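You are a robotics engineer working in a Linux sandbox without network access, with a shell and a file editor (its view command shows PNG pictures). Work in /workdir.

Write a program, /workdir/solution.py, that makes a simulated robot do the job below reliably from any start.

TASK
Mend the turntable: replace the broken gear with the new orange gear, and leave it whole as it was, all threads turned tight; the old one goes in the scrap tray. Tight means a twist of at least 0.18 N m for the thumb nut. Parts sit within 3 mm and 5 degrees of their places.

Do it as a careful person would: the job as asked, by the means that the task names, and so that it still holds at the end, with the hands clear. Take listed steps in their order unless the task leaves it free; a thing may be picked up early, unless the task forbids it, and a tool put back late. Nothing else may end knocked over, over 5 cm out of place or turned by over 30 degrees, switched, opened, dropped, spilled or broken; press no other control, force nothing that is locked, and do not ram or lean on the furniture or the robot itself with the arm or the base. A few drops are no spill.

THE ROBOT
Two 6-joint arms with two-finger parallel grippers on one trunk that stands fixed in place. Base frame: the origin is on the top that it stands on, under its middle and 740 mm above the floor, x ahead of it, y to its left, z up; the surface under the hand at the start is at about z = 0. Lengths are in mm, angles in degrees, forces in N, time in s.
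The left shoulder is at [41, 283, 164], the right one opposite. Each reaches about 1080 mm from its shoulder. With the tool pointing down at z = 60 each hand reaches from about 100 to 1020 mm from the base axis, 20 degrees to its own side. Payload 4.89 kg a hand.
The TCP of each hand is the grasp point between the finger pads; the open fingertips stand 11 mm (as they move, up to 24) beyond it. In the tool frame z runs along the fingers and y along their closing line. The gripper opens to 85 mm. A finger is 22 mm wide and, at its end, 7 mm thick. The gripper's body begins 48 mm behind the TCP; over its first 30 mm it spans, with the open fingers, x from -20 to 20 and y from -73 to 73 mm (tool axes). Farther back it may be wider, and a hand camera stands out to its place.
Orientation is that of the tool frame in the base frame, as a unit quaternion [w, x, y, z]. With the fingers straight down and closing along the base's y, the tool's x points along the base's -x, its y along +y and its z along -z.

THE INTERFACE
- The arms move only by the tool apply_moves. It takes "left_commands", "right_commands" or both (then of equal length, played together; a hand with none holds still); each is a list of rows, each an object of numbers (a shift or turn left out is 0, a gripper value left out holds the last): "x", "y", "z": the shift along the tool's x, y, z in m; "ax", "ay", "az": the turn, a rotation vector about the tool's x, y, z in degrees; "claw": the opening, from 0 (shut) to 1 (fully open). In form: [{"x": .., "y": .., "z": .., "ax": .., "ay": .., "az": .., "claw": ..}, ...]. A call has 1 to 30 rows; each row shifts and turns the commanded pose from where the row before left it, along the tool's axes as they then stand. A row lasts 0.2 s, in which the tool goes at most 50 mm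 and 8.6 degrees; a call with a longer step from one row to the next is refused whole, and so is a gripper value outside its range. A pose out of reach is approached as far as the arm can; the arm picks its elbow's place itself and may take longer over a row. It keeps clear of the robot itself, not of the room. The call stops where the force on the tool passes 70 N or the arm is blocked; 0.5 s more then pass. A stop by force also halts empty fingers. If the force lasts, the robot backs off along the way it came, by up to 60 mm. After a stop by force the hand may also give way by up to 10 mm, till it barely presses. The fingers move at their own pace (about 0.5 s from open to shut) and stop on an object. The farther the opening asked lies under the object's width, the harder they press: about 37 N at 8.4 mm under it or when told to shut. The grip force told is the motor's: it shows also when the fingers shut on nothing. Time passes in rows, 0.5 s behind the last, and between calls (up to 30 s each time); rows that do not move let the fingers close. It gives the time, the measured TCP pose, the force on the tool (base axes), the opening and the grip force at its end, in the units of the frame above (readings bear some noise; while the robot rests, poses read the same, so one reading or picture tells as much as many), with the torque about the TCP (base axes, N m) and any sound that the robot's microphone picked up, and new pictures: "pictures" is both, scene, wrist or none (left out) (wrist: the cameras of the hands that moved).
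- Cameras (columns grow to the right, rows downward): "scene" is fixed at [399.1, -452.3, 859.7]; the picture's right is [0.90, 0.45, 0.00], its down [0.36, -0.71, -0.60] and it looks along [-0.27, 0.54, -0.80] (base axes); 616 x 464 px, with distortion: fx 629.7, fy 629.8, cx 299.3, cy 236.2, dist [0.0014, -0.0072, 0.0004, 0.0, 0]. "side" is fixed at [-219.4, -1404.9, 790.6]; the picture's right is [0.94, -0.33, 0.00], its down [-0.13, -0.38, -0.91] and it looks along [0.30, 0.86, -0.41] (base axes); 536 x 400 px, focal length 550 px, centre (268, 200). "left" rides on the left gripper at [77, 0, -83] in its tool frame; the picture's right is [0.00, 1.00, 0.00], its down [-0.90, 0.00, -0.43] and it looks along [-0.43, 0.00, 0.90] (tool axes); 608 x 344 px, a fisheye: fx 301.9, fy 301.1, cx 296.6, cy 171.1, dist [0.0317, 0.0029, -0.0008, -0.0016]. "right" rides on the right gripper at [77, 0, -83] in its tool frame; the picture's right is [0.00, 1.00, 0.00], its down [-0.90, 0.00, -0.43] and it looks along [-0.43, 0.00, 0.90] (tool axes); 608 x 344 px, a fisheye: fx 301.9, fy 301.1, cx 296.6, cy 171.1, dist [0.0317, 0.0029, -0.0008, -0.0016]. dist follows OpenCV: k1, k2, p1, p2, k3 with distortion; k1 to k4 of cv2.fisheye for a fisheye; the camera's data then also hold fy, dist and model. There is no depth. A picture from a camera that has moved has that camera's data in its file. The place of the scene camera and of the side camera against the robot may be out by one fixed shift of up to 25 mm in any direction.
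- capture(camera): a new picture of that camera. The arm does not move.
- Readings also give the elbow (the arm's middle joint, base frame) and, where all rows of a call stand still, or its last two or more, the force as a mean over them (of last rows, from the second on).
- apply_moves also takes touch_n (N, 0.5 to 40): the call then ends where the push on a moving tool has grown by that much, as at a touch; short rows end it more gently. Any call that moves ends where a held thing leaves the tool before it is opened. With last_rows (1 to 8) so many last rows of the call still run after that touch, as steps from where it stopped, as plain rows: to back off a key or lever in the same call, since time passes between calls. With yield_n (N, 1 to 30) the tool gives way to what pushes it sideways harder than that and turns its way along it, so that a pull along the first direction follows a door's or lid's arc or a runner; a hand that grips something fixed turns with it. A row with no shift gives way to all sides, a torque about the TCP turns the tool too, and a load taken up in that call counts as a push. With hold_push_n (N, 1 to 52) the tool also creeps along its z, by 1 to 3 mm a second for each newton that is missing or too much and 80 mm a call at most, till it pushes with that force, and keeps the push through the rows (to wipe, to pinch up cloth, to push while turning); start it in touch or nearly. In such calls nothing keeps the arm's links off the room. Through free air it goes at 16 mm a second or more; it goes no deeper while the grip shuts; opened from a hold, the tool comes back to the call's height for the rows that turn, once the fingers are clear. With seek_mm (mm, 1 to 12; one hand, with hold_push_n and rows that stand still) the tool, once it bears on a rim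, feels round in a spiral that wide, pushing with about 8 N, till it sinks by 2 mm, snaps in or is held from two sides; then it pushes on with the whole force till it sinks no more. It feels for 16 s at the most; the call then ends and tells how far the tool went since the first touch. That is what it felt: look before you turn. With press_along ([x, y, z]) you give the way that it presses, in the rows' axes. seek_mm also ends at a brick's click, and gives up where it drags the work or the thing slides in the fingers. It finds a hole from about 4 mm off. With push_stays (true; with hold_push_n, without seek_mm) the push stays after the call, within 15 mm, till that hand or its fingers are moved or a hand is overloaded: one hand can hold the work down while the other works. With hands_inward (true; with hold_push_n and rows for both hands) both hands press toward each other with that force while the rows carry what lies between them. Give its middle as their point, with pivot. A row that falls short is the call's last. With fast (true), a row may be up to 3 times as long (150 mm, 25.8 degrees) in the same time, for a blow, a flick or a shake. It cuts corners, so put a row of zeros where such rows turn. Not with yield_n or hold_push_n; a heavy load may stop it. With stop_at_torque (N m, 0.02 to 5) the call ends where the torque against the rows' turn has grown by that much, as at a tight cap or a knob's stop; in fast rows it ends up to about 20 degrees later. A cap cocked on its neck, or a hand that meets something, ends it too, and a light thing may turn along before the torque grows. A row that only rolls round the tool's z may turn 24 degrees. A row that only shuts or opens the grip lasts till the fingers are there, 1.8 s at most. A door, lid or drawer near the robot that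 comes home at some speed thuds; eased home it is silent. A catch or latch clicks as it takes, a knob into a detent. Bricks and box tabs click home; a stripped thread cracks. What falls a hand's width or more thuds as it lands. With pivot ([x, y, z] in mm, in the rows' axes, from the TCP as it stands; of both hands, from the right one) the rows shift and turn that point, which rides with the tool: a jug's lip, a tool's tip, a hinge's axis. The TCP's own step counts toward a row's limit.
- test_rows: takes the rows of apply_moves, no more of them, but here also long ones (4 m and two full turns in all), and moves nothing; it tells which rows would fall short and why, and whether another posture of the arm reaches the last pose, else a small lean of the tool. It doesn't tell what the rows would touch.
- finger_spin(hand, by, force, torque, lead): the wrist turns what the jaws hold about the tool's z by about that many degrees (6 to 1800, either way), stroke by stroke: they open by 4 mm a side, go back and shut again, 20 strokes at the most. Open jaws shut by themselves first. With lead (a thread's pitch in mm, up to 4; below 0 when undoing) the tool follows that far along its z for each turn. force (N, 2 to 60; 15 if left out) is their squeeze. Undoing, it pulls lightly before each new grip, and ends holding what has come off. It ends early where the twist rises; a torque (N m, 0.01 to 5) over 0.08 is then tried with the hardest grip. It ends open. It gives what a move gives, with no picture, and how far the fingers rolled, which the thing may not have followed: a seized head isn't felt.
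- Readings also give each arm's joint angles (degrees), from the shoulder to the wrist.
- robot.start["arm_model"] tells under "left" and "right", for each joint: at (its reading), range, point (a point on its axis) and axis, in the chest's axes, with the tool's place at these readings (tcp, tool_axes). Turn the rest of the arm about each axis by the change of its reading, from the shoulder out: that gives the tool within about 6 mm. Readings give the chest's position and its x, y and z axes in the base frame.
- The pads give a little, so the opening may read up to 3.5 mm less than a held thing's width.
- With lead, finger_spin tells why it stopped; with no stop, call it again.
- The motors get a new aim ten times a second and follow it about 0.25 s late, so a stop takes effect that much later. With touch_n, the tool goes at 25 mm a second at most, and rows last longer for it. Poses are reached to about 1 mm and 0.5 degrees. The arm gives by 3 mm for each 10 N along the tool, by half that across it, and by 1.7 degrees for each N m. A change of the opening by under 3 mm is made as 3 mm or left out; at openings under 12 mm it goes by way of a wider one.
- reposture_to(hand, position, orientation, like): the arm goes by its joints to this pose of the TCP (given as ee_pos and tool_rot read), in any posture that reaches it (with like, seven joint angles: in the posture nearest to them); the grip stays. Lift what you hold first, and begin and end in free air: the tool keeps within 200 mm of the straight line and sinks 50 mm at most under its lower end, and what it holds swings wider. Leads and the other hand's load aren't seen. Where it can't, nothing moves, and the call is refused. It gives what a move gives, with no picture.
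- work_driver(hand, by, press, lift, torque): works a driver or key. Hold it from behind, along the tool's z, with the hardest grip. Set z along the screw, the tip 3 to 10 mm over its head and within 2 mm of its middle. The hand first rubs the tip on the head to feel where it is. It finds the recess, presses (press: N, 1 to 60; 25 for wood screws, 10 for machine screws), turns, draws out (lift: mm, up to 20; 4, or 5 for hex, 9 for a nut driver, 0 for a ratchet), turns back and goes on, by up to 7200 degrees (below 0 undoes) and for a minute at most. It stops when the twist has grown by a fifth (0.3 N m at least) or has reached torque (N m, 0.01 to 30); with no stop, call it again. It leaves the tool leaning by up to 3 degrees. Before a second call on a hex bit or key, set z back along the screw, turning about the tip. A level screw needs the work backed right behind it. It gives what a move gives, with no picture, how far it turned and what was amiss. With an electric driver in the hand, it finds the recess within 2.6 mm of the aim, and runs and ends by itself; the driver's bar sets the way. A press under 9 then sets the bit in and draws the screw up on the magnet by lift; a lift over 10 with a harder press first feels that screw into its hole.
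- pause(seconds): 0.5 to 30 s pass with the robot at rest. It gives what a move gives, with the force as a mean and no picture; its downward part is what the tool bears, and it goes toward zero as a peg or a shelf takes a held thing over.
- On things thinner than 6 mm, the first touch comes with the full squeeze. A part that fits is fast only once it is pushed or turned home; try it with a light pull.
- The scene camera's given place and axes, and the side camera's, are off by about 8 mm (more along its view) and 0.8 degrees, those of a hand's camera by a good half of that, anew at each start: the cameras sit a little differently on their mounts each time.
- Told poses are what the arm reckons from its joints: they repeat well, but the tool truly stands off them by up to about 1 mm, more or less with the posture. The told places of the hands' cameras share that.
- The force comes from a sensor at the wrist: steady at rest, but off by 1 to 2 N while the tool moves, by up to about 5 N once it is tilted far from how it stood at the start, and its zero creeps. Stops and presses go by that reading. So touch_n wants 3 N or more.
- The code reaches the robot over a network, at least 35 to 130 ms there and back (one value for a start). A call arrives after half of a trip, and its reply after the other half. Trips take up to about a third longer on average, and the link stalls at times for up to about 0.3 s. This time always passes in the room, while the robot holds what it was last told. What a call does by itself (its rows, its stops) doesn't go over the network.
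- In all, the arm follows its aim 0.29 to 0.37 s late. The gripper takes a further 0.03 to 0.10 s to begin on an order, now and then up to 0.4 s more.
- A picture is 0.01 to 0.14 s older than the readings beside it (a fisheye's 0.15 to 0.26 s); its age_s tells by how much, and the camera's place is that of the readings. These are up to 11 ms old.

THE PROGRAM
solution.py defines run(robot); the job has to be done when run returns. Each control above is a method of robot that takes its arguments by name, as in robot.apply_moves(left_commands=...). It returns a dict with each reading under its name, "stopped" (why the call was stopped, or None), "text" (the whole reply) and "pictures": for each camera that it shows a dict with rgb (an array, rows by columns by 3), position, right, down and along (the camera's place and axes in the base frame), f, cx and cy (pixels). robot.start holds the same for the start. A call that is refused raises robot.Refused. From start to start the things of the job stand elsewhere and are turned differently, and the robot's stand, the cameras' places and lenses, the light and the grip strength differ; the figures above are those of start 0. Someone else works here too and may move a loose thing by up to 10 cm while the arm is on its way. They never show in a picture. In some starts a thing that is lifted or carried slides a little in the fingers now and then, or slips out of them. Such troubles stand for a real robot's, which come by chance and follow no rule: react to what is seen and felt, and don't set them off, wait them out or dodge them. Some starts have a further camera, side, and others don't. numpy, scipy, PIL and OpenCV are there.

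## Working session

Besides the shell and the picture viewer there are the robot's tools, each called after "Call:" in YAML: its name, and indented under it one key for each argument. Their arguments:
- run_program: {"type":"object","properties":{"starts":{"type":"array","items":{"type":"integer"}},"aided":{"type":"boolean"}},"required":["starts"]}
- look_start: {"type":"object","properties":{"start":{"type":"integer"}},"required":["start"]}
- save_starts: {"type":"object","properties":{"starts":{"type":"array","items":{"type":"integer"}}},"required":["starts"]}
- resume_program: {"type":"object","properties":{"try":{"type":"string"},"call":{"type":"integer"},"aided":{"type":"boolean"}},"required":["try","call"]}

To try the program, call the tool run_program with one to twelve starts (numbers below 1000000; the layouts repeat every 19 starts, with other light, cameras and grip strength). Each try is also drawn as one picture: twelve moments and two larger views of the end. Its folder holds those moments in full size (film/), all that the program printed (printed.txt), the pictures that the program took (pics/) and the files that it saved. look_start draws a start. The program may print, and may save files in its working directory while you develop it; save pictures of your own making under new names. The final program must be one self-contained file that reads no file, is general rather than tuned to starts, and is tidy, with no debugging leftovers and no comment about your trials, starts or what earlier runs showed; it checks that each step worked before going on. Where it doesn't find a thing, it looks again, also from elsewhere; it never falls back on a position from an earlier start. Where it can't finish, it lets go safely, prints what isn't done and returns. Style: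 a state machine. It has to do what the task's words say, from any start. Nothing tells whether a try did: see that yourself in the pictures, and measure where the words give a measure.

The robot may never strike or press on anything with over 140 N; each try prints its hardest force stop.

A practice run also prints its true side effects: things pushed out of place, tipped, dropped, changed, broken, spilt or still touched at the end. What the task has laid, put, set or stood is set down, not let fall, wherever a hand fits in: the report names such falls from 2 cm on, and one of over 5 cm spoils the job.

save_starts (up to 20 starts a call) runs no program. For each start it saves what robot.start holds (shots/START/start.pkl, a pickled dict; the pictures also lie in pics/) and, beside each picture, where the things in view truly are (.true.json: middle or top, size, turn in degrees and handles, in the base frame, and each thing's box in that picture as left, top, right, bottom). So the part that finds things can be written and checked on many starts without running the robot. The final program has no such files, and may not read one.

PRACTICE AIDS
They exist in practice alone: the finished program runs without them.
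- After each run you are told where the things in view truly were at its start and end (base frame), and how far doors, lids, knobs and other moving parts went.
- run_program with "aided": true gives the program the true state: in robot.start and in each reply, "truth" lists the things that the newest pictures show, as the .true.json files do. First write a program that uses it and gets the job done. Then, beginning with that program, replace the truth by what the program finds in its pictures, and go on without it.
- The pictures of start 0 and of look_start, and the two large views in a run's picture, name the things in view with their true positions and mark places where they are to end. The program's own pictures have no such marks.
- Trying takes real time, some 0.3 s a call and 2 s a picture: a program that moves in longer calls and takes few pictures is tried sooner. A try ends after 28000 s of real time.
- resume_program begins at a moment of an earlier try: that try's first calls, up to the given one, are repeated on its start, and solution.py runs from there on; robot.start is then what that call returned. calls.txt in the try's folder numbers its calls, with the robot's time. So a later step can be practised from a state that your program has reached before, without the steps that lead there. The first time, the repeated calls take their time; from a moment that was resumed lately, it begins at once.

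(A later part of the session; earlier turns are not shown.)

```bash
cd /workdir/dev; sed -n 1,420p p3_job.py
```

```text
# ---------------------------------------------------------------- getting about

SURVEY_Z, LOOK_Z = 380.0, 160.0
CARRY_GAP, EMPTY_GAP = 32.0, 60.0
SURVEY_STATIONS = (((230, -20), 0), ((230, 230), 0), ((330, -260), 0), ((400, 100), 0), ((250, 200), 150),
                   ((300, -150), 150), ((330, 230), 60))
SPARE_OPENING = 18.0


@dataclass
class Grip:
    """Where the TCP stands and how the tool is turned to take a part, and the part's width there."""
    point: np.ndarray
    yaw: float
    lean: np.ndarray
    width: float


class Bench:
    """What is known of the things on the table, and how the hands get about over them."""

    def __init__(self, robot):
        self.right, self.left = Arm(robot, 'right'), Arm(robot, 'left')
        self.table = Table()
        self.housing = self.tray = None
        self.platter, self.bridge = make_platter(), make_bridge()
        self.near_nut, self.far_nut = self.nuts = make_nut('near nut', -STUD_U), make_nut('far nut', STUD_U)
        self.old_gear, self.new_gear = make_gear('broken gear', 'grey'), make_gear('new gear', 'orange')
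        self.parts = [self.platter, *self.nuts, self.bridge, self.old_gear, self.new_gear]

    def seat(self, part, yaw=0.0):
        return self.housing.carry(Pose.level(part.seat, yaw))

    def is_seated(self, part):
        return part.pose is not None and apart(part.pose.p, self.seat(part).p) < 3 and part.pose.p[2] > PLATE_Z - 3

    def is_in_tray(self, point):
        return self.tray is not None and np.all(np.abs(self.tray.local(point)) < (42, 32, 30))

    def heights(self, *ignored):
        lying = [p for p in self.parts if p.pose is not None and p not in (self.right.part, self.left.part, *ignored)]
        return self.table.heights(self.housing, self.tray, lying)

    @staticmethod
    def load_balls(part, tool):
        return np.column_stack([tool.carry(part.held).at(part.points), np.zeros(len(part.points))])

    def floors(self, arm, way, opening):
        """The lowest heights at which the hand and its load clear everything along a level way."""
        heights, floors = self.heights(), []
        for place, yaw, lean in way:
            balls, gap = arm.balls(at_height(place, 0), yaw, lean, opening), EMPTY_GAP
            if arm.part is not None:
                tool = Pose(at_height(place, 0), arm.axes(yaw, lean))
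                balls, gap = np.vstack([balls, self.load_balls(arm.part, tool)]), CARRY_GAP
            floors.append(max(self.table.lift_needed(heights, balls, 13.0), gap - min(balls[:, 2] - balls[:, 3])))
        return np.minimum(floors, SURVEY_Z)

    def travel(self, arm, point, yaw, lean=NO_LEAN, opening=None, settle=0):
        """Go to a point over whatever is in the way. A part is carried no higher than need be."""
        way = arm.way(point, yaw, lean)
        floors = ndimage.maximum_filter1d(self.floors(arm, way, max(arm.opening, opening or 0)), 3)
        direct = np.linspace(arm.place[2], point[2], len(way))
        if arm.part is not None:
            direct[1:-1] = 0
        steps = np.arange(len(way))
        levels = np.max(np.maximum(floors, direct) - 38.0 * np.abs(steps[:, None] - steps), axis=1)
        if levels[0] > arm.place[2] + 1:
            arm.rise(levels[0])
        path = [(at_height(place, z), yaw, lean) for (place, yaw, lean), z in zip(way[1:], levels[1:])]
        if levels[-1] > point[2] + 1:
            arm.glide(path, opening)
            arm.move(point, yaw, lean, settle=settle)
        else:
            arm.glide(path, opening, settle)

    def look(self, point, yaw):
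        arm = self.right
        point = arm.within_reach(np.array(point, float))
        self.travel(arm, point, arm.allowed(point, yaw, near=yaw), opening=OPEN, settle=3)
        return arm.view()

    def look_at(self, target, yaw, z=LOOK_Z, ahead=40):
        """Look at a place with the TCP about this far ahead of it, from where the hand has room."""
        arm, heights = self.right, self.heights()
        points = [arm.within_reach(at_height(target + heading(yaw) * shift, z + up))
                  for up in (0, 140) for shift in (ahead, 0, -ahead)]
        roomy = (point for point in points if self.table.clearance(heights, arm.balls(point, yaw, NO_LEAN, OPEN)) > 15)
        return self.look(next(roomy, points[-1]), yaw)

    def survey(self, station):
        view = self.look(at_height(station[0], SURVEY_Z), station[1])
        if self.housing is not None:
            self.table.note(view, self.housing)
        return view

    def along_bridge(self):
        return self.right.allowed(self.housing.p, self.housing.yaw, 180, near=self.right.plane(self.housing.p))

    @staticmethod
    def top_grip(part, pose, yaw):
        return Grip(pose.p + UP * (part.tip + fingertip(part.width)), yaw, NO_LEAN, part.width)

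    def room(self, arm, heights, grip):
        return self.table.clearance(heights, arm.balls(grip.point, grip.yaw, grip.lean, grip.width + SPARE_OPENING))

    def best_grip(self, arm, part):
        """The grip from above that leaves the hand most room at an upright part."""
        point, heights = part.pose.p, self.heights(part)
        liked = arm.allowed(point, self.housing.yaw, 180, near=arm.plane(point))
        if part is self.bridge:
            yaws = [arm.allowed(point, part.pose.yaw + liked - self.housing.yaw, near=liked)]
        else:
            yaws = [y for y in liked + np.arange(-180, 181, 15) if abs(y - arm.plane(point)) < WRIST_TWIST]
        return max((self.top_grip(part, part.pose, yaw) for yaw in yaws),
                   key=lambda grip: min(self.room(arm, heights, grip), 20) - 0.02 * abs(grip.yaw - liked))


# ---------------------------------------------------------------- finding things

class Finder(Bench):
    """Finds and measures things with the right hand's camera."""

    def measure_housing(self):
        """Fit the top plate's outline in two pictures from opposite sides. Returns the pictures."""
        arm, housing = self.right, self.housing
        across = arm.allowed(housing.p, housing.yaw - 90, 180, near=0)
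        views = [self.look_at(housing.p, yaw, 172.0)
                 for yaw in sorted((across, across + 180), key=lambda yaw: abs(yaw - arm.yaw))]
        for span, swing, cell in ((4, 2, 1.0), (20, 12, 1.5), (110, 36, 2.5)):
            start = sweep(views[0], PLATE_OUTLINE, housing, span, np.arange(-swing, swing + 1, cell), cell)
            pose, share = fit_outline(views, PLATE_OUTLINE, start, LEVEL, UP)
            if share > 0.5:
                for part in filter(self.is_seated, self.parts):
                    part.pose = pose.carry(housing.relative(part.pose))
                self.housing = pose
                return views if apart(pose.p, housing.p) < 25 else self.measure_housing()
        raise Stuck('the housing is not where it was')

    def measure_hex(self):
        """The pose of the hexagon on top of the teal gear's shaft."""
        views = self.measure_housing()
        start = self.housing.carry(Pose.level((SHAFT_U, 0, SHAFT_Z)))
        start = sweep(views[0], HEX_OUTLINE, start, 1.5, np.arange(-30, 30, 5), 0.5)
        pose, share = fit_outline(views, HEX_OUTLINE, start, LEVEL, UP, (1.2, 0.8))
        if share < 0.4:
            raise Stuck('the top of the shaft does not show')
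        return pose

    def measure_mesh(self):
        """The yaw, against the housing, at which a gear on the pin meshes with its two neighbours."""
        housing = self.housing
        view = self.look_at(housing.at((PIN_U, -25, 0)), housing.yaw - 90, 150.0)
        offsets = []
        for u, teeth, radii, colour, facing in ((PINION_U, PINION_TEETH, (13, 15.5), 'brass', 0),
                                                (SHAFT_U, TEAL_TEETH, (23.7, 26), 'teal', 180)):
            tooth, clarity = tooth_phase(view, housing.at((u, 0, TEETH_Z)), teeth, radii, colour)
            if clarity > 0.2:
                gap = wrap(tooth + 180 / teeth - housing.yaw - facing, 360 / teeth)
                offsets.append(np.exp(-1j * math.radians(gap * teeth)))
        return math.degrees(np.angle(sum(offsets))) / GEAR_TEETH

    def seen_height(self, part):
        """How far above its seat a part is seen. If it doesn't show there, it has gone astray."""
        views = self.measure_housing()
        seat = self.seat(part)
        fits = [fit_outline(views, part.outline, Pose(seat.p + UP * z, seat.R), UP) for z in (0, 3, 6, 12)]
        part.pose, share = max(fits, key=lambda fit: fit[1])
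        if share < 0.33:
            raise lost(part, 'does not show in its place')
        return part.pose.p[2] - seat.p[2]

    def search(self, spot, last):
        """Look over the whole table for a thing; of several, take the one nearest to its last place."""
        for station in sorted(SURVEY_STATIONS, key=lambda s: 0 if last is None else apart(s[0], last.p)):
            view = self.survey(station)
            found = spot(view, view.tool.p[:2], 520)
            if found:
                return min(found, key=lambda pose: 0 if last is None else apart(pose.p, last.p))
        return None

    def spotter(self, part):
        """A function that lists the places in a picture where this part may lie."""
        others = [p.pose for p in self.parts if p is not part and p.pose is not None and p.colour == part.colour]

        def spot(view, middle, span):
            return [pose for pose in spot_part(view, part, middle, span)
                    if all(apart(pose.p, other.p) > 20 for other in others)
                    and np.any(np.abs(self.housing.local(pose.p)[:2]) > PLATE_HALF)]
        return spot

    def locate(self, part):
        """Find an upright part on the mat exactly, from close above."""
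        spot = self.spotter(part)
        part.pose = part.pose or self.search(spot, None)
        if part.pose is None:
            raise Stuck(f'the {part.name} was not found')
        for _ in range(4):
            last = part.pose
            view = self.look_at(last.p, self.best_grip(self.right, part).yaw - 90 * (part is self.bridge))
            found = spot(view, last.p[:2], 200)
            if not found:
                part.pose = self.search(spot, last) or last
                if part.pose is last:
                    break
                continue
            pose, share = refine_part(view, part, min(found, key=lambda pose: apart(pose.p, last.p)))
            if part is self.platter:
                pose = Pose.level(pose.p, last.yaw + wrap(pose.yaw - last.yaw, 30))
            elif part is self.new_gear:
                pose = Pose.level(pose.p, tooth_phase(view, pose.p + UP * 9, GEAR_TEETH, (19, 22), 'orange')[0])
            part.pose = pose
            if apart(pose.p, last.p) < 15 and share > 0.45:
                return
        raise lost(part, 'does not lie as it was left')

    def locate_tray(self):
        """Find the tray exactly. Returns the picture."""
        for _ in range(4):
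            if self.tray is not None:
                offset = self.tray.p - self.right.base
                view = self.look_at(self.tray.p, bearing(offset) + 180 * (np.linalg.norm(offset) < 260), 220.0)
                for pose in spot_tray(view, self.tray.p[:2], 220):
                    start = sweep(view, TRAY_OUTLINE, pose, 6, np.arange(-4, 4.5, 2), 1.5)
                    self.tray = fit_outline([view], TRAY_OUTLINE, start, LEVEL, UP)[0]
                    return view
            self.tray = self.search(spot_tray, self.tray) or self.tray
        raise Stuck('the scrap tray was not found')

    def lookalikes(self, part):
        """The known solids that have this part's colour."""
        solids = [p.pose.at(solid) for p in self.parts for solid in p.solids
                  if p is not part and p.colour == part.colour and p.pose is not None]
        built_in = {'brass': [cylinder(17.0, PLATE_Z, TEETH_Z, PINION_U)],
                    'grey': [block(PLATE_HALF, 0, PLATE_Z), *(cylinder(6.0, PLATE_Z, STUD_Z, u)
                                                              for u in (-STUD_U, PIN_U, STUD_U))]}
        return solids + [self.housing.at(solid) for solid in built_in.get(part.colour, [])]

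    def locate_stray(self, part):
        """Find a part however it lies, from its silhouettes in pictures from four sides."""
        last, fixtures = part.pose, self.table.heights(None, None, [])
        places = [last.at(part.waist)] + sorted((at_height(spot, 0) for spot, _ in SURVEY_STATIONS[:4]),
                                                key=lambda spot: apart(spot, last.p))
        for _ in range(len(places) + 2):
            if not places:
                break
            near = places.pop(0)
            plane = self.right.plane(near)
            yaws = sorted(plane + np.array([-135, -45, 45, 135]), reverse=bool(self.right.yaw > plane))
            silhouettes = [Silhouette(self.look_at(near, yaw, 200.0, -60), part, self.lookalikes(part)) for yaw in yaws]
            middle = carve(silhouettes, near, lambda points: self.table.grid.read(fixtures, points) == 0)
            if middle is not None and apart(middle, near) > 70:
                places.insert(0, middle)
            elif middle is not None:
                pose, share = fit_silhouettes(silhouettes, part, middle)
                if share > 0.5:
                    part.pose = pose if part is self.bridge else Pose(pose.p, leaning(pose.R[:, 2], last.yaw))
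                    return
        raise Stuck(f'the {part.name} was not found')


# ---------------------------------------------------------------- handling parts

SEATED_WITHIN = 1.5
RIGHT_REACH, PARKED_PLANE = 845.0, -110.0
PITCHES = np.arange(-25.0, 66.0, 5.0)
TIGHTEN_TO = 0.26


class Handler(Finder):
    """Grips, carries, sets down, puts in and screws on parts."""

    def __init__(self, robot):
        super().__init__(robot)
        self.missed_yaws = []

    def close_on(self, arm, part, grip):
        """Come at a part along the fingers and shut them on it."""
        tool = Pose(grip.point, arm.axes(grip.yaw, grip.lean))
        before = tool.at((0, 0, tool.local(part.pose.at(part.points))[:, 2].min() - fingertip(grip.width) - 12))
        self.travel(arm, before, grip.yaw, grip.lean, min(grip.width + SPARE_OPENING, OPEN))
        arm.hover(before, grip.yaw, grip.lean)
        if arm.move(grip.point, lean=grip.lean, touch_n=6):
            raise Stuck(f'the fingers met something beside the {part.name}')
        arm.grip(0, settle=2)
        if abs(arm.opening - grip.width + 1) > 4.5:
            raise Stuck(f'the fingers missed the {part.name}')
        held = arm.tool.relative(part.pose)
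        across = held.at(part.points)[:, 1]
        part.held = Pose(held.p - [0, (across.min() + across.max()) / 2, 0], held.R)
        arm.part, arm.gripped = part, arm.opening

    def gauge(self, arm):
        """See how the held part sits in the fingers: first whether it has slid down, then where it is."""
        part, view, tool = arm.part, arm.view(), arm.tool
        pose = tool.carry(part.held)

        def fit(start, shifts):
            if part is self.platter:
                found, count = fit_dots(view, start, shifts, UP)
                return found, count / 12
            return fit_outline([view], part.outline, start, shifts, UP if part is self.bridge else ())

        free, _ = max((fit(Pose(pose.p - UP * z, pose.R), np.eye(3)) for z in (0, 3, 6, 9)), key=lambda f: f[1])
        pose, share = fit(free if free.p[2] < pose.p[2] - 1.3 else pose, LEVEL)
        if share < 0.5:
            raise Stuck(f'the {part.name} has shifted in the fingers')
        part.held = tool.relative(pose)

    @staticmethod
    def tool_pose(arm, pose):
        """The place, yaw and lean of the tool that put the held part at this pose."""
        held = arm.part.held
        axes = pose.R @ held.R.T
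        place = pose.p - axes @ held.p
        yaw, lean = arm.yaw_and_lean(axes)
        return place, arm.allowed(place, yaw), lean if np.linalg.norm(lean) > 1.0 else NO_LEAN

    @staticmethod
    def let_go(arm):
        """Open the fingers and draw them up, clear of the part."""
        part, arm.part = arm.part, None
        part.pose = arm.tool.carry(part.held)
        arm.grip(arm.opening + 14)
        arm.rise(arm.place[2] + part.height + 10)

    def set_down(self, arm, pose):
        part = arm.part
        place, yaw, lean = self.tool_pose(arm, pose)
        self.travel(arm, place + UP * 25, yaw, lean)
        arm.move(place - UP * 8, lean=lean, touch_n=3.5)
        if arm.tool.p[2] > place[2] + 12:
            raise Stuck(f'the {part.name} met something on its way down')
        self.let_go(arm)
        part.pose = Pose(at_height(part.pose.p, pose.p[2]), pose.R)

    def free_places(self, arm, part):
        """Level poses on bare mat with room for the part and for the hand, the best first."""
        table, heights = self.table, self.heights(part)
        room = ndimage.distance_transform_edt(table.mat & (heights == 0)) * table.grid.cell
        points = table.points[::3, ::3].reshape(-1, 3)
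        points = np.array([p for p in points[points[:, 0] < table.far_edge() - 160]
                           if all(310 < apart(p, a.base) < 740 for a in (arm, self.right))])
        spine, girth = (np.linspace(-90, 90, 9), 22) if part is self.bridge else ([0], part.radius)
        options = []
        for swing in ((0, -30, 30, -60, -90) if part is self.bridge else (0,)):
            along = np.outer(spine, heading(self.housing.yaw + swing))
            margins = table.grid.read(room, points[:, None] + along).min(1) - girth
            costs = np.linalg.norm(points - self.housing.p, axis=1) + abs(swing) + 5 * np.maximum(40 - margins, 0)
            options += [(costs[i], self.housing.yaw + swing, points[i]) for i in np.nonzero(margins > 12)[0]]
        for _, yaw, point in sorted(options, key=lambda option: option[0]):
            pose = Pose.level(point, yaw)
            grip = self.top_grip(part, pose, arm.allowed(point, yaw, 180, near=arm.plane(point)))
            if self.room(arm, heights, grip) > 15:
                yield pose
        raise Stuck(f'there is no room for the {part.name}')

    def parking_place(self, arm, part):
        """A free place that a fresh picture shows to be free."""
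        place = next(self.free_places(arm, part))
        for _ in range(4):
            self.table.note(self.look_at(place.p, 0.0, 240.0), self.housing)
            place, last = next(self.free_places(arm, part)), place
            if apart(place.p, last.p) < 40:
                break
        return place

    def lay_aside(self, arm):
        """Set the held part on bare mat, turned as near to upright as the hand can lean."""
        part, heights = arm.part, self.heights()
        pitch = max(PITCHES, key=lambda p: (arm.pitched(0, p) @ part.held.R)[2, 2] - 1e-5 * abs(p))
        for place in self.free_places(arm, part):
            plane = arm.plane(place.p)
            along = arm.allowed(place.p, place.yaw, 180, near=plane)
            for yaw in (along,) if part is self.bridge else (plane - 45, plane + 45):
                axes = arm.pitched(yaw, pitch) @ part.held.R
                pose = Pose(at_height(place.p - axes @ part.waist, -(part.points @ axes[2]).min()), axes)
                if self.room(arm, heights, Grip(*self.tool_pose(arm, pose), arm.opening)) > 15:
                    self.set_down(arm, pose)
                    return

    def withdraw(self, arm):
        """Draw the held part straight up, off whatever it sits on or between."""
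        part = arm.part
        top = arm.place[2] + self.table.lift_needed(self.heights(), self.load_balls(part, arm.tool), 5.0)
        for _ in range(5):
            if top < arm.place[2] + 1 or not arm.rise(top, step=5.0, touch_n=10):
                return
            arm.move(at_height(arm.tool.p, arm.place[2] - 2), lean=arm.lean)
        self.let_go(arm)
        raise Stuck(f'the {part.name} does not come off')

    def lift_out(self, part):
        if part in self.nuts:
            self.unscrew(part)
        else:
            self.close_on(self.right, part, self.top_grip(part, part.pose, self.along_bridge()))
        self.withdraw(self.right)

    def pick_up(self, arm, part):
        self.close_on(arm, part, self.best_grip(arm, part))
        arm.rise(arm.place[2] + CARRY_GAP, step=16.0)

    def fetch(self, part):
        """Take a part from the mat with the right hand; the left one first brings what lies too far for it."""
        self.locate(part)
        if apart(part.pose.p, self.right.base) > RIGHT_REACH:
            place = self.parking_place(self.left, part)
            self.travel(self.right, at_height(SURVEY_STATIONS[2][0], SURVEY_Z), 0.0)
            self.left.swing(self.left.plane(part.pose.p))
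            self.pick_up(self.left, part)
            self.set_down(self.left, Pose.level(place.p, place.yaw if part is self.bridge else part.pose.yaw))
            self.left.swing(PARKED_PLANE)
            self.locate(part)
        self.pick_up(self.right, part)

    def stray_grips(self, part):
        """Grips for a part however it lies, each with a cost.
```

```bash
cd /workdir/dev; sed -n 420,800p p3_job.py
```

```text
        """Grips for a part however it lies, each with a cost.

        One that is nearly upright is taken from its top. Any other is taken across its waist,
        best with the hand leaning back, so that it can be turned up by leaning forward.
        """
        arm, pose = self.right, part.pose
        if pose.tilt < 50:
            for spin in range(0, 360, 180 if part is self.bridge else 15):
                for pitch in (0,) if part is self.bridge else (0, -20, 20):
                    axes = pose.R @ arm.pitched(spin, pitch)
                    tips = pose.at(UP * (part.tip + 1 + FINGER_HALF * math.sin(math.radians(abs(pitch)))))
                    yield tips, axes, part.width, abs(pitch) / 10 + 4 * abs(axes[2, 1])
            return
        waist, points = pose.at(part.waist), pose.at(part.points)
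        spins = range(0, 360, 15) if pose.tilt > 165 else range(0, 360, 90 if abs(pose.tilt - 90) < 15 else 180)
        for spin in spins:
            for pitch in (-25, 0, 25):
                axes = arm.pitched(bearing(pose.R[:, 2]) + 180 + spin, pitch)
                depth = waist[2] - points[:, 2].min() - 1.5 - FINGER_HALF * abs(axes[2, 0])
                cost = (pitch + 25) / 15 + 4 * (spin != 0 and pose.tilt <= 165)
                yield waist + axes[:, 2] * min(depth, 6.0), axes, np.ptp(points @ axes[:, 1]), cost

    def stray_grip(self, part):
        """The best of these grips that the wrist allows; yaws that have just failed count for less."""
        arm, heights, options = self.right, self.heights(part), []
        for tips, axes, width, cost in self.stray_grips(part):
            point = tips - axes[:, 2] * fingertip(width)
            yaw, lean = arm.yaw_and_lean(axes)
            twist = wrap(yaw - arm.plane(point))
            grip = Grip(point, arm.plane(point) + twist, lean, width)
            above_mat = min(z - radius for *_, z, radius in arm.balls(point, yaw, lean, width)) > 0.5
            if above_mat and abs(twist) < WRIST_TWIST - 0.6 * np.linalg.norm(lean):
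                cost += 0.004 * abs(twist) + 6 * sum(abs(wrap(yaw - other)) < 20 for other in self.missed_yaws)
                options.append((min(self.room(arm, heights, grip), 6) - cost, grip))
        if not options:
            raise Stuck(f'the {part.name} cannot be gripped')
        return max(options, key=lambda option: option[0])[1]

    def lies_well(self, part):
        if part is self.old_gear and self.is_in_tray(part.pose.at(part.waist)):
            return True
        if part.pose.tilt > 10 or part.pose.p[2] > 2.5:
            return False
        part.pose = Pose.level(at_height(part.pose.p, 0), part.pose.yaw)
        return self.room(self.right, self.heights(part), self.best_grip(self.right, part)) > 6

    def recover(self, part):
        """Get back a part wherever and however it lies, and leave it upright on the mat."""
        arm = self.right
        self.locate_stray(part)
        for _ in range(5):
            if self.lies_well(part):
                part.astray = False
                return
            if part in self.nuts and self.is_seated(part):
                self.measure_housing()
                self.lift_out(part)
            else:
                grip = self.stray_grip(part)
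                self.missed_yaws.append(grip.yaw)
                self.close_on(arm, part, grip)
                arm.move(arm.place - arm.tool.R[:, 2] * 16, lean=arm.lean, touch_n=10)
                self.withdraw(arm)
                self.missed_yaws.clear()
            self.lay_aside(arm)
            self.locate_stray(part)
        raise Stuck(f'the {part.name} does not come to lie upright')

    def insert(self, seat, entry, wiggle):
        """Lower the held part onto its seat; what it goes over begins at the entry height.

        Returns how far above the seat it came to rest.
        """
        arm, part = self.right, self.right.part

        def short():
            return arm.tool.carry(part.held).p[2] - seat.p[2]

        above = UP * (entry - seat.p[2] + 5)
        place, yaw, lean = self.tool_pose(arm, seat)
        self.travel(arm, place + above + UP * 8, yaw, lean, settle=3)
        self.gauge(arm)
        place, yaw, lean = self.tool_pose(arm, seat)
        arm.move(place + above + UP * 2, yaw, lean)
        arm.hover(place + above, yaw, lean)
        for attempt in range(6):
            arm.rise(place[2] - 4, step=4.0, touch_n=6)
            if short() < SEATED_WITHIN:
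                return short()
            if attempt % 2 == 0:
                arm.follow([arm.aim] * 3, hold_push_n=9, seek_mm=1.5 + attempt / 2)
                arm.adopt()
            else:
                swings = wiggle * np.sin(np.arange(1, 17) * math.pi / 8)
                arm.follow([(arm.place, arm.yaw + swing, arm.lean) for swing in swings], hold_push_n=6)
            if short() < SEATED_WITHIN:
                return short()
        raise Stuck(f'the {part.name} does not go home')

    def stroke_ends(self):
        plane = self.right.plane(self.right.place)
        return plane - WRIST_TWIST, plane + WRIST_TWIST

    def regrip(self, nut, yaw):
        """Let go of a nut on its stud, turn back and take it again."""
        arm = self.right
        arm.part = None
        arm.move(at_height(self.seat(nut).p, arm.tool.p[2]), opening=nut.width + 9)
        arm.roll(yaw)
        arm.grip(0, settle=1)
        arm.part = nut
        arm.check_hold()

    def unscrew(self, nut):
        """Undo a nut, stroke by stroke, until a light pull lifts it."""
        arm = self.right
        self.close_on(arm, nut, self.top_grip(nut, nut.pose, arm.plane(nut.pose.p) - WRIST_TWIST))
        first, last = self.stroke_ends()
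        for _ in range(14):
            arm.roll(last, THREAD_PITCH * (last - first) / 360)
            z = arm.tool.p[2]
            if arm.tool.carry(nut.held).p[2] > self.seat(nut).p[2] + 4.2 and not arm.rise(z + 5, step=2.0, touch_n=4):
                arm.roll(self.along_bridge())
                return
            self.regrip(nut, first)
        self.let_go(arm)
        raise Stuck(f'the {nut.name} does not come off')

    def screw_down(self, nut):
        """Run a nut down its stud and tighten it in small steps. Returns the twist that two readings reached."""
        arm, slack, twists = self.right, self.right.twist, [0.0, 0.0]
        self.close_on(arm, nut, self.top_grip(nut, nut.pose, arm.plane(nut.pose.p) + WRIST_TWIST))
        last, first = self.stroke_ends()
        for _ in range(20):
            swing = 23.9 if arm.tool.carry(nut.held).p[2] > self.seat(nut).p[2] + 2.0 else 11.0
            if arm.roll(last, -THREAD_PITCH * (arm.yaw - last) / 360, swing, stop_at_torque=0.08):
                idle = 0
                while arm.yaw - 3 > last and idle < 10 and sorted(twists)[-2] < TIGHTEN_TO:
                    arm.roll(arm.yaw - 3, swing=1.5, settle=2)
                    twists.append(arm.twist - slack)
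                    idle = idle + 1 if twists[-1] < 0.08 else 0
            if sorted(twists)[-2] >= TIGHTEN_TO:
                break
            if arm.yaw - 3 <= last:
                self.regrip(nut, first)
        self.let_go(arm)
        return sorted(twists)[-2]


# ---------------------------------------------------------------- the job

TRIES = 8


class Job(Handler):
    """The state machine. Each state does one step and checks it; after a setback it is entered again."""

    def __init__(self, robot):
        super().__init__(robot)
        self.platter_yaw = self.hex_yaw = 0.0

    def states(self):
        """Each state's name, with what it does and the state that follows it."""
        steps = [
            ('find the turntable', self.find_turntable),
            ('map the table', self.map_table),
            ('take off the platter', self.take_off_platter),
            ('take off the near nut', lambda: self.take_off(self.near_nut)),
            ('take off the far nut', lambda: self.take_off(self.far_nut)),
            ('take off the bridge', lambda: self.take_off(self.bridge)),
            ('scrap the broken gear', self.scrap_old_gear),
            ('fit the new gear', self.fit_new_gear),
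            ('fit the bridge', self.fit_bridge),
            ('fit the far nut', lambda: self.fit_nut(self.far_nut)),
            ('fit the near nut', lambda: self.fit_nut(self.near_nut)),
            ('fit the platter', self.fit_platter),
        ]
        following = [name for name, _ in steps[1:]] + ['done']
        return {name: (step, after) for (name, step), after in zip(steps, following)}

    def run(self, state='find the turntable'):
        states, setbacks = self.states(), 0
        while state != 'done' and setbacks < TRIES:
            step, after = states[state]
            try:
                self.put_in_order()
                self.enter(state)
                step()
                state, setbacks = after, 0
            except Stuck as trouble:
                setbacks += 1
                print(f'{state}: {trouble}')
        if state != 'done':
            print('not done:', ', '.join(list(states)[list(states).index(state):]))
        for arm in (self.right, self.left):
            self.stand_clear(arm)

    def enter(self, state):
        pass

    def put_in_order(self):
        """Free both hands, park the left arm and get back any part that has gone astray."""
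        for arm in (self.right, self.left):
            self.free_hand(arm)
        if apart(self.left.place, self.left.folded(PARKED_PLANE)) > 20:
            self.right.rise(max(self.right.place[2], SURVEY_Z), opening=OPEN)
            self.left.swing(PARKED_PLANE)
        for part in self.parts:
            if part.astray:
                self.recover(part)

    def free_hand(self, arm):
        if arm.part is not None:
            self.withdraw(arm)
            self.lay_aside(arm)
        elif arm.place[2] < LOOK_Z - 15:
            arm.grip(min(max(arm.opening + 14, 40.0), OPEN))
            arm.rise(LOOK_Z)

    def put_down_here(self, arm):
        if arm.part is not None:
            arm.rise(10.0, touch_n=4)
            self.let_go(arm)

    def stand_clear(self, arm):
        """End with an empty hand, high over the table. What can't be laid aside is put down where it is."""
        for way_out in (self.free_hand, self.put_down_here):
            try:
                way_out(arm)
                arm.rise(max(arm.place[2], 300.0), opening=OPEN)
                return
            except Stuck as trouble:
                print(trouble)

    def find_turntable(self):
        """Find the platter, calibrate the right hand's camera on its dots and see how the turntable stands."""
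        z = self.platter.seat[2]
        for station in SURVEY_STATIONS:
            first = self.survey(station)
            rough = spot_platter(first, z)
            if rough is not None:
                break
        else:
            raise Stuck('the turntable was not found')
        views = [first] + [self.look(at_height(rough.p + [x, y, 0], height), yaw) for x, y, height, yaw in (
            (0, 0, 190, -80), (20, -70, 175, 0), (20, 70, 175, 0), (50, 0, 175, 90), (-50, -20, 260, 90),
            (0, 0, 175, 180))]
        result = calibrate(views, z)
        if result is None:
            raise Stuck('the camera could not be calibrated on the platter')
        self.right.mount, platter = result
        ring = Grid(platter.p[:2], 150, 2.0).at(86.0)
        blue = [ring[is_colour(view.colours(ring), 'blue') & view.shows(ring)] for view in views[1:]]
        blue = np.concatenate(blue) - platter.p
        blue = blue[np.abs(np.hypot(blue[:, 0], blue[:, 1]) - 100) < 18]
        if len(blue) < 100:
            raise Stuck('the bridge does not show')
        yaw = bearing(-np.median(blue, axis=0))
        self.housing = Pose.level(at_height(platter.p - heading(yaw) * SHAFT_U, 0), yaw)
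        for part in (*self.nuts, self.bridge, self.old_gear):
            part.pose = self.seat(part)
        self.platter.pose = platter

    def map_table(self):
        for station in SURVEY_STATIONS[:4]:
            view = self.survey(station)
            middle = view.tool.p[:2]
            self.tray = self.tray or next(iter(spot_tray(view, middle, 520)), None)
            gears = self.spotter(self.new_gear)(view, middle, 520)
            self.new_gear.pose = self.new_gear.pose or next(iter(gears), None)

    def take_off_platter(self):
        platter = self.platter
        if self.is_seated(platter):
            place = self.parking_place(self.right, platter)
            pose = spot_platter(self.look(at_height(platter.pose.p, 180), self.along_bridge()), platter.seat[2])
            if pose is None:
                raise lost(platter, 'is not on the turntable')
            platter.pose = Pose.level(pose.p, platter.pose.yaw + wrap(pose.yaw - platter.pose.yaw, 30))
            self.housing = Pose(at_height(pose.p - self.housing.R[:, 0] * SHAFT_U, 0), self.housing.R)
            for part in (*self.nuts, self.bridge, self.old_gear):
                part.pose = self.seat(part)
            self.platter_yaw = platter.pose.yaw
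            self.lift_out(platter)
            self.set_down(self.right, Pose.level(place.p, platter.pose.yaw))
        self.hex_yaw = self.measure_hex().yaw

    def take_off(self, part):
        if self.is_seated(part):
            place = self.parking_place(self.right, part)
            self.measure_housing()
            self.lift_out(part)
            yaw = place.yaw if part is self.bridge else self.right.tool.carry(part.held).yaw
            self.set_down(self.right, Pose.level(place.p, yaw))

    def scrap_old_gear(self):
        gear = self.old_gear
        self.locate_tray()
        if self.is_in_tray(gear.pose.at(gear.waist)):
            return
        if self.is_seated(gear):
            self.measure_housing()
            self.lift_out(gear)
        else:
            self.fetch(gear)
        self.set_down(self.right, Pose.level(self.tray.p + UP * TRAY_FLOOR, gear.pose.yaw))
        view = self.locate_tray()
        if not any(self.is_in_tray(pose.p) for pose in spot_part(view, gear, self.tray.p[:2], 120)):
            raise lost(gear, 'is not in the tray')

    def fit_new_gear(self):
        arm, gear = self.right, self.new_gear
        if not self.is_seated(gear):
            self.measure_housing()
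            seat = self.seat(gear, self.measure_mesh())
            self.fetch(gear)
            in_line = arm.tool.carry(gear.held).yaw + self.along_bridge() - arm.true_yaw
            self.insert(Pose.level(seat.p, in_line + wrap(seat.yaw - in_line, 360 / GEAR_TEETH)), PIN_Z, 13.0)
            self.let_go(arm)
            gear.pose = seat
        views = self.measure_housing()
        web = gear.pose.at(circle(14.5, 12.0)[None, :, :3])
        if min(is_colour(view.colours(web), gear.colour).mean() for view in views) < 0.7:
            raise lost(gear, 'is not on its pin')

    def fit_bridge(self):
        bridge = self.bridge
        if not self.is_seated(bridge):
            self.measure_housing()
            self.fetch(bridge)
            self.insert(self.seat(bridge), SHAFT_Z, 1.0)
            self.let_go(self.right)
            bridge.pose = self.seat(bridge)
        if abs(self.seen_height(bridge)) > 2.0:
            raise lost(bridge, 'is not down on its posts')

    def fit_nut(self, nut):
        arm = self.right
        if not self.is_seated(nut):
            self.measure_housing()
            self.fetch(nut)
            start = self.seat(nut).p + UP * THREAD_START
            yaw = arm.tool.carry(nut.held).yaw + arm.plane(start) + WRIST_TWIST - arm.true_yaw
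            if self.insert(Pose.level(start, yaw), STUD_Z, 5.0) < -2.8:
                raise lost(nut, 'does not catch the thread')
            arm.roll(self.stroke_ends()[0], -THREAD_PITCH, stop_at_torque=0.12, settle=2)
            self.let_go(arm)
        self.seen_height(nut)
        if self.screw_down(nut) < TIGHTEN_TO or self.seen_height(nut) > SEATED_WITHIN:
            raise lost(nut, 'did not come tight')

    def fit_platter(self):
        arm, platter = self.right, self.platter
        if not self.is_seated(platter):
            hexagon = self.measure_hex()
            self.fetch(platter)
            yaw = self.platter_yaw + wrap(hexagon.yaw - self.hex_yaw, 60)
            try:
                self.insert(Pose.level(at_height(hexagon.p, platter.seat[2]), yaw), SHAFT_Z, 8.0)
            except Stuck:
                self.platter_yaw += 30  # the dots repeat twice as often as the hexagon
                raise
            turned = wrap(arm.tool.carry(platter.held).yaw - self.platter_yaw, 60)
            if abs(turned) > 2:
                arm.roll(arm.yaw - turned, swing=2.0, settle=2, stop_at_torque=0.15)
            self.let_go(arm)
        view = self.look(at_height(platter.pose.p, 180), self.along_bridge())
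        platter.pose, count = fit_dots(view, Pose.level(self.seat(platter).p, platter.pose.yaw), np.eye(3), np.eye(3))
        if count < 12 or np.linalg.norm(platter.pose.p - self.seat(platter).p) > 2.5 or platter.pose.tilt > 3:
            raise lost(platter, 'is not in its seat')


def run(robot):
    Job(robot).run()
```

```bash
cd /workdir/dev; cat hooks.py xdrop.py build.py rv.py ed.py mont.py
```

```text
# ======== dev hooks
import pickle as _pk, builtins as _bi, traceback as _tb, functools as _ft, time as _tm, base64 as _b64, zlib as _zl
def log(*a):
    with open('log.txt','a') as f: _bi.print(*a,file=f)
def print(*a):
    log('PRINT',*a); _bi.print(*a)
def _f(x):
    if isinstance(x,Pose): return 'P(%.1f,%.1f,%.1f y%.1f t%.1f)'%(*x.p,x.yaw,x.tilt)
    if isinstance(x,Part): return x.name
    if isinstance(x,Silhouette): return 'S%s'%x.view.n
    if isinstance(x,Grip): return 'G'+_f([x.point,x.yaw,x.lean,x.width])
    if isinstance(x,Arm): return x.side
    if isinstance(x,View): return 'V%s'%getattr(x,'n','')
    if isinstance(x,(float,np.floating)): return '%.2f'%x
    if isinstance(x,np.ndarray): return '('+','.join('%.2f'%v for v in x)+')' if x.ndim==1 and len(x)<8 else 'arr'
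    if isinstance(x,(list,tuple)): return '['+' '.join(_f(v) for v in x[:8])+']'
    if callable(x): return 'fn'
    return str(x)[:40]
class Spy:
    def __init__(s,robot): s.r=robot; s.start=robot.start; s.Refused=robot.Refused; s.n=CALL0; s.truth=None; s.t=0; s.arms={}
    def __getattr__(s,name):
        fn=getattr(s.r,name)
        def call(**k):
            r=fn(**k); s.n+=1
            if name=='capture':
                s.truth=r.get('truth'); s.campos=r['pictures'][k['camera']]['position']; return r
            if name=='test_rows': log('  test',r['text'][:200]); return r
            h='left' if 'left_commands' in k or k.get('hand')=='left' else 'right'; s.t=r['time']
            o={a:b for a,b in k.items() if 'commands' not in a}
            ex={a:b for a,b in r.items() if not a.startswith(('left','right','chest','stopped')) and a not in ('text','time','truth','pictures','head pan, tilt')}
            w,x,y,z=r[h+'_tool_rot']; R=Rotation.from_quat([x,y,z,w]).as_matrix(); q=r[h+'_joint angles']
            f=r.get(h+'_mean force',r[h+'_ft_force'])
            log('  #%d %.1f %s n%d'%(s.n,r['time'],h[0],len(k.get(h+'_commands',[]))),*r[h+'_ee_pos'],'y%.1f'%(bearing(R[:,1])-90),'f %.1f %.1f %.1f'%tuple(f),'mz',r[h+'_moment'][2],'w',r[h+'_grip_width'],'g%.0f'%r[h+'_grasp_force'],o or '',ex or '',('STOP '+r['stopped'].split('): ')[-1][:(22 if 'changed by as much' in r['stopped'] else 300)]) if r['stopped'] else '')
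            a=s.arms.get(h)
            if a is not None and a.part is not None and r.get('truth'):
                p=np.array(r[h+'_ee_pos']); c=[t for t in r['truth'] if 'centre' in t and t['name']==TRUE[a.part.name]]
                if c:
                    t=min(c,key=lambda t:np.linalg.norm(np.array(t['centre'])-p))
                    log('     inhand',a.part.name,_f((np.array(t['centre'])-p)@R),'dyaw %.0f'%wrap(t['yaw']-bearing(R[:,1])+90),'tilt',t['tilt'])
            return r
        return call
TRUE={'platter':'dotted platter','bridge':'blue bridge','near nut':'thumb nut','far nut':'thumb nut','broken gear':'broken gear','new gear':'orange gear'}
def _trace(owner,name,args=True):
    fn=owner[name] if isinstance(owner,dict) else getattr(owner,name)
    def g(*a,**k):
        r=fn(*a,**k); log(' ',name,*([_f(x) for x in a if not isinstance(x,Job)] if args else []),'=>',_f(r)); return r
    if isinstance(owner,dict): owner[name]=g
    else: setattr(owner,name,g)
for _n in ('fit_outline','fit_dots','tooth_phase','calibrate','spot_tray','spot_part','carve','fit_silhouettes'): _trace(globals(),_n)
for _n in ('parking_place','seen_height','measure_hex','stray_grip','lies_well','insert','screw_down'): _trace(Job,_n)
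_view=Arm.view
def _v(self):
    v=_view(self); v.n=self.robot.n; self.robot.arms[self.side]=self
    with open('views.pkl','ab') as f: _pk.dump((v.n,self.side,self.robot.campos,v.tool.p,v.tool.R,v.opening,self.mount,self.part and (self.part.name,self.part.held.p,self.part.held.R),self.robot.truth),f)
    if self.robot.truth and self.part is not None:
        for t in self.robot.truth:
            if 'centre' in t and np.linalg.norm(np.array(t['centre'])-v.tool.p)<45 and t['name']!='turntable housing': log('  truth',t['name'],t['centre'],t['yaw'],t['tilt'])
    return v
Arm.view=_v
def _plain(x):
    if isinstance(x,Pose): return ('Pose',x.p,x.R)
    return x
def _back(x): return Pose(x[1],x[2]) if isinstance(x,tuple) and len(x)==3 and isinstance(x[0],str) and x[0]=='Pose' else x
def _enter(self,state):
    sp=self.right.robot; log('STATE',state,'call',sp.n,'t',sp.t,'housing',_f(self.housing),'cpu %.0f'%_tm.process_time())
    if sp.truth: log('  truth',[(t['name'],t['centre'],t['yaw'],t['tilt']) for t in sp.truth if 'centre' in t and t['name'] not in ('leaflet','filament spool','stepper motor')])
    d=dict(state=state,job={k:_plain(v) for k,v in vars(self).items() if not isinstance(v,(Arm,Part,Table,list,dict,set,tuple))},
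           parts=[{k:_plain(v) for k,v in vars(p).items() if k in ('pose','held','astray')} for p in self.parts],table=(self.table.mat,self.table.paper),
           arms=[(a.mount,a.place,a.yaw,a.lean,a.part and self.parts.index(a.part)+1) for a in (self.right,self.left)])
    with open('state_%03d.pkl'%sp.n,'wb') as f: _pk.dump(d,f)
Job.enter=_enter
_ls=Job.locate_stray
def _locate_stray(self,part):
    sp=self.right.robot; n0=sp.n; ok=False
    info=dict(name=part.name,last=_plain(part.pose),housing=_plain(self.housing),tray=_plain(self.tray),parts=[_plain(p.pose) for p in self.parts],table=(self.table.mat,self.table.paper))
    try: _ls(self,part); ok=True
    finally:
        tr=[(t['centre'],t['tilt']) for t in (sp.truth or []) if 'centre' in t and t['name']==TRUE[part.name]]
        c=part.pose.at(UP*part.height/2); tr=sorted(tr,key=lambda t:np.linalg.norm(t[0]-c))[:1]
        log('STRAY',part.name,'calls',n0,sp.n,'est' if ok else 'FAILED',_f(c),'tilt %.0f'%part.pose.tilt,'true',tr,'cpu %.0f'%_tm.process_time())
        with open('strays.pkl','ab') as f: _pk.dump((n0,sp.n,info),f)
Job.locate_stray=_locate_stray
def run(robot):
    sp=Spy(robot); job=Job(sp)
    try:
        if RESUME:
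            d=_pk.loads(_zl.decompress(_b64.b64decode(RESUME)))
            for k,v in d['job'].items(): setattr(job,k,_back(v))
            for p,s in zip(job.parts,d['parts']):
                for k,v in s.items(): setattr(p,k,_back(v))
            job.table.mat,job.table.paper=d['table']
            for a,s in zip((job.right,job.left),d['arms']): a.mount,a.place,a.yaw,a.lean=s[:4]; a.part=job.parts[s[4]-1] if s[4] else None
            EXTRA(job) if 'EXTRA' in globals() else job.run(d['state'])
        else: EXTRA(job) if 'EXTRA' in globals() else job.run()
    except Exception:
        log(_tb.format_exc()); _bi.print(_tb.format_exc()[-600:])

DROP_P, DROP_MAX = 0.5, 1
_travel, _rows = Job.travel, Arm.rows
def _drop_travel(self, arm, point, *a, **k):
    key = arm.part and (arm.part.name, self._state)
    if key and not arm.part.astray and self._dropped.get(key, 0) < DROP_MAX and apart(point, arm.place) > 60:
        self._dropped[key] = self._dropped.get(key, 0) + 1
        if self._rng.random() < DROP_P:
            glide, n, share = arm.glide, [0], self._rng.random()
            def bad(path, opening=None, settle=0, **o):
                if apart(path[-1][0], arm.place) < 30: return glide(path, opening, settle, **o)
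                del arm.glide
                i = int(share * len(path) * 0.95); piece = (path + path[-1:] * 3)[:i + 3]
                for j in range(0, max(0, len(piece) - 30), 30): arm.follow(piece[j:j + 30]); piece = piece[30:]; i -= 30
                rows = arm.rows(piece); rows[max(i, 0)]['claw'] = (arm.opening + 8) / OPEN
                log('INJECT', arm.part.name, _f(piece[max(i, 0)][0]))
                part, arm.part = arm.part, None
                arm.send(rows); arm.update_aim(piece, None, False); arm.rise(arm.place[2] + 25); arm.grip(0); arm.part = part; arm.check_hold()
            arm.glide = bad
    return _travel(self, arm, point, *a, **k)
Job.travel = _drop_travel
_enter2 = Job.enter
def _enter3(self, state):
    self._state = state; _enter2(self, state)
Job.enter = _enter3
Job._dropped, Job._state = {}, ''
_init = Job.__init__
def _init2(self, robot):
    _init(self, robot); Job._rng = np.random.default_rng(int(robot.start['pictures']['right']['rgb'].sum()) + SEED)
Job.__init__ = _init2
SEED = 1
#!/usr/bin/env python3
"""build.py [final] | [-r state.pkl] [-x extra.py]"""
import sys,base64,zlib,re,ast
D='/workdir/dev/'
src=''.join(open(D+f).read() for f in ('p1_vision.py','p2_arm.py','p3_job.py'))
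a=sys.argv[1:]
if a!=['final']:
    res,call='',0
    if '-r' in a:
        f=a[a.index('-r')+1]; res=base64.b64encode(zlib.compress(open(f,'rb').read())).decode(); call=int(re.findall(r'state_(\d+)',f)[0])
    src+='\nRESUME=%r\nCALL0=%d\n'%(res,call)+open(D+'hooks.py').read()
    if '-x' in a: src+=open(a[a.index('-x')+1]).read()
ast.parse(src); open('/workdir/solution.py','w').write(src); print('built',len(src.splitlines()))
import json,glob,sys,time,pickle,os,re
exec(open('/workdir/dev/p1_vision.py').read()+open('/workdir/dev/p2_arm.py').read()+open('/workdir/dev/p3_job.py').read())
from mont import mont
def records(run):
    out=[]
    with open(f'/workdir/runs/{run}/views.pkl','rb') as f:
        while True:
            try: out.append(pickle.load(f))
            except EOFError: return out
def runviews(run,only=None):
    recs=records(run); vs={}
    files=[(f,json.load(open(f))) for f in sorted(glob.glob(f'/workdir/runs/{run}/pics/*.json')) if ('right' in f or 'left' in f) and 'true' not in f]
    k=0
    for r in recs:
        n,side,told,p,R,w,mount,held,truth=r[:9]
        while k<len(files) and not np.allclose(files[k][1]['position'],told,atol=0.06): k+=1
        if k==len(files): break
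        f,d=files[k]; k+=1
        if only and n not in only: continue
        d=dict(d); d['rgb']=cv2.imread(f[:-5]+'.png')[:,:,::-1].copy()
        if mount is not None and np.linalg.norm(mount[:3])<40: mount=None
        v=View(d,Pose(p,R),w,mount); v.n,v.truth,v.held,v.file=n,truth,held,f[:-5]+'.png'
        vs[n]=v
    return vs
def overlay(v,items=(),scale=2):
    im=cv2.resize(v.rgb[:,:,::-1].clip(0,255).astype(np.uint8),None,fx=scale,fy=scale,interpolation=cv2.INTER_CUBIC)
    for outline,pose in items:
        P=pose.at(outline[:,:3])
        for q,s in zip(v.project(P),v.shows(P)): cv2.circle(im,tuple(int(x) for x in (q+.5)*scale),1,(0,0,255) if s else (255,0,255),-1)
    return im
def tr(v,name): return [t for t in v.truth if t['name']==name and 'centre' in t]
def sub(f, pairs):
    s=open(f).read()
    for a,b in pairs:
        assert s.count(a)==1,(f,a[:70],s.count(a))
        s=s.replace(a,b)
    open(f,'w').write(s)
def cut(f,a,b,new):
    s=open(f).read(); i=s.index(a); j=s.index(b,i) if b else len(s)
    open(f,'w').write(s[:i]+new+s[j:])
import sys,cv2,numpy as np,glob
def mont(files,out,cols=2,scale=1.5,crop=None):
    ims=[]
    for f in files:
        im=cv2.imread(f)
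        if crop: im=im[crop[1]:crop[3],crop[0]:crop[2]]
        im=cv2.resize(im,None,fx=scale,fy=scale,interpolation=cv2.INTER_CUBIC)
        cv2.putText(im,f.split('/')[-1][:-4],(4,14),0,0.5,(0,255,255),1)
        ims.append(im)
    h=max(i.shape[0] for i in ims);w=max(i.shape[1] for i in ims)
    ims=[cv2.copyMakeBorder(i,0,h-i.shape[0],0,w-i.shape[1],0) for i in ims]
    while len(ims)%cols: ims.append(np.zeros_like(ims[0]))
    cv2.imwrite(out,np.vstack([np.hstack(ims[i:i+cols]) for i in range(0,len(ims),cols)]))
if __name__=='__main__':
    import argparse
    p=argparse.ArgumentParser();p.add_argument('files',nargs='+');p.add_argument('-c',type=int,default=2);p.add_argument('-s',type=float,default=1.5);p.add_argument('-o',default='/workdir/pics/v.png');p.add_argument('--crop',type=int,nargs=4)
    a=p.parse_args();mont(a.files,a.o,a.c,a.s,a.crop)
```

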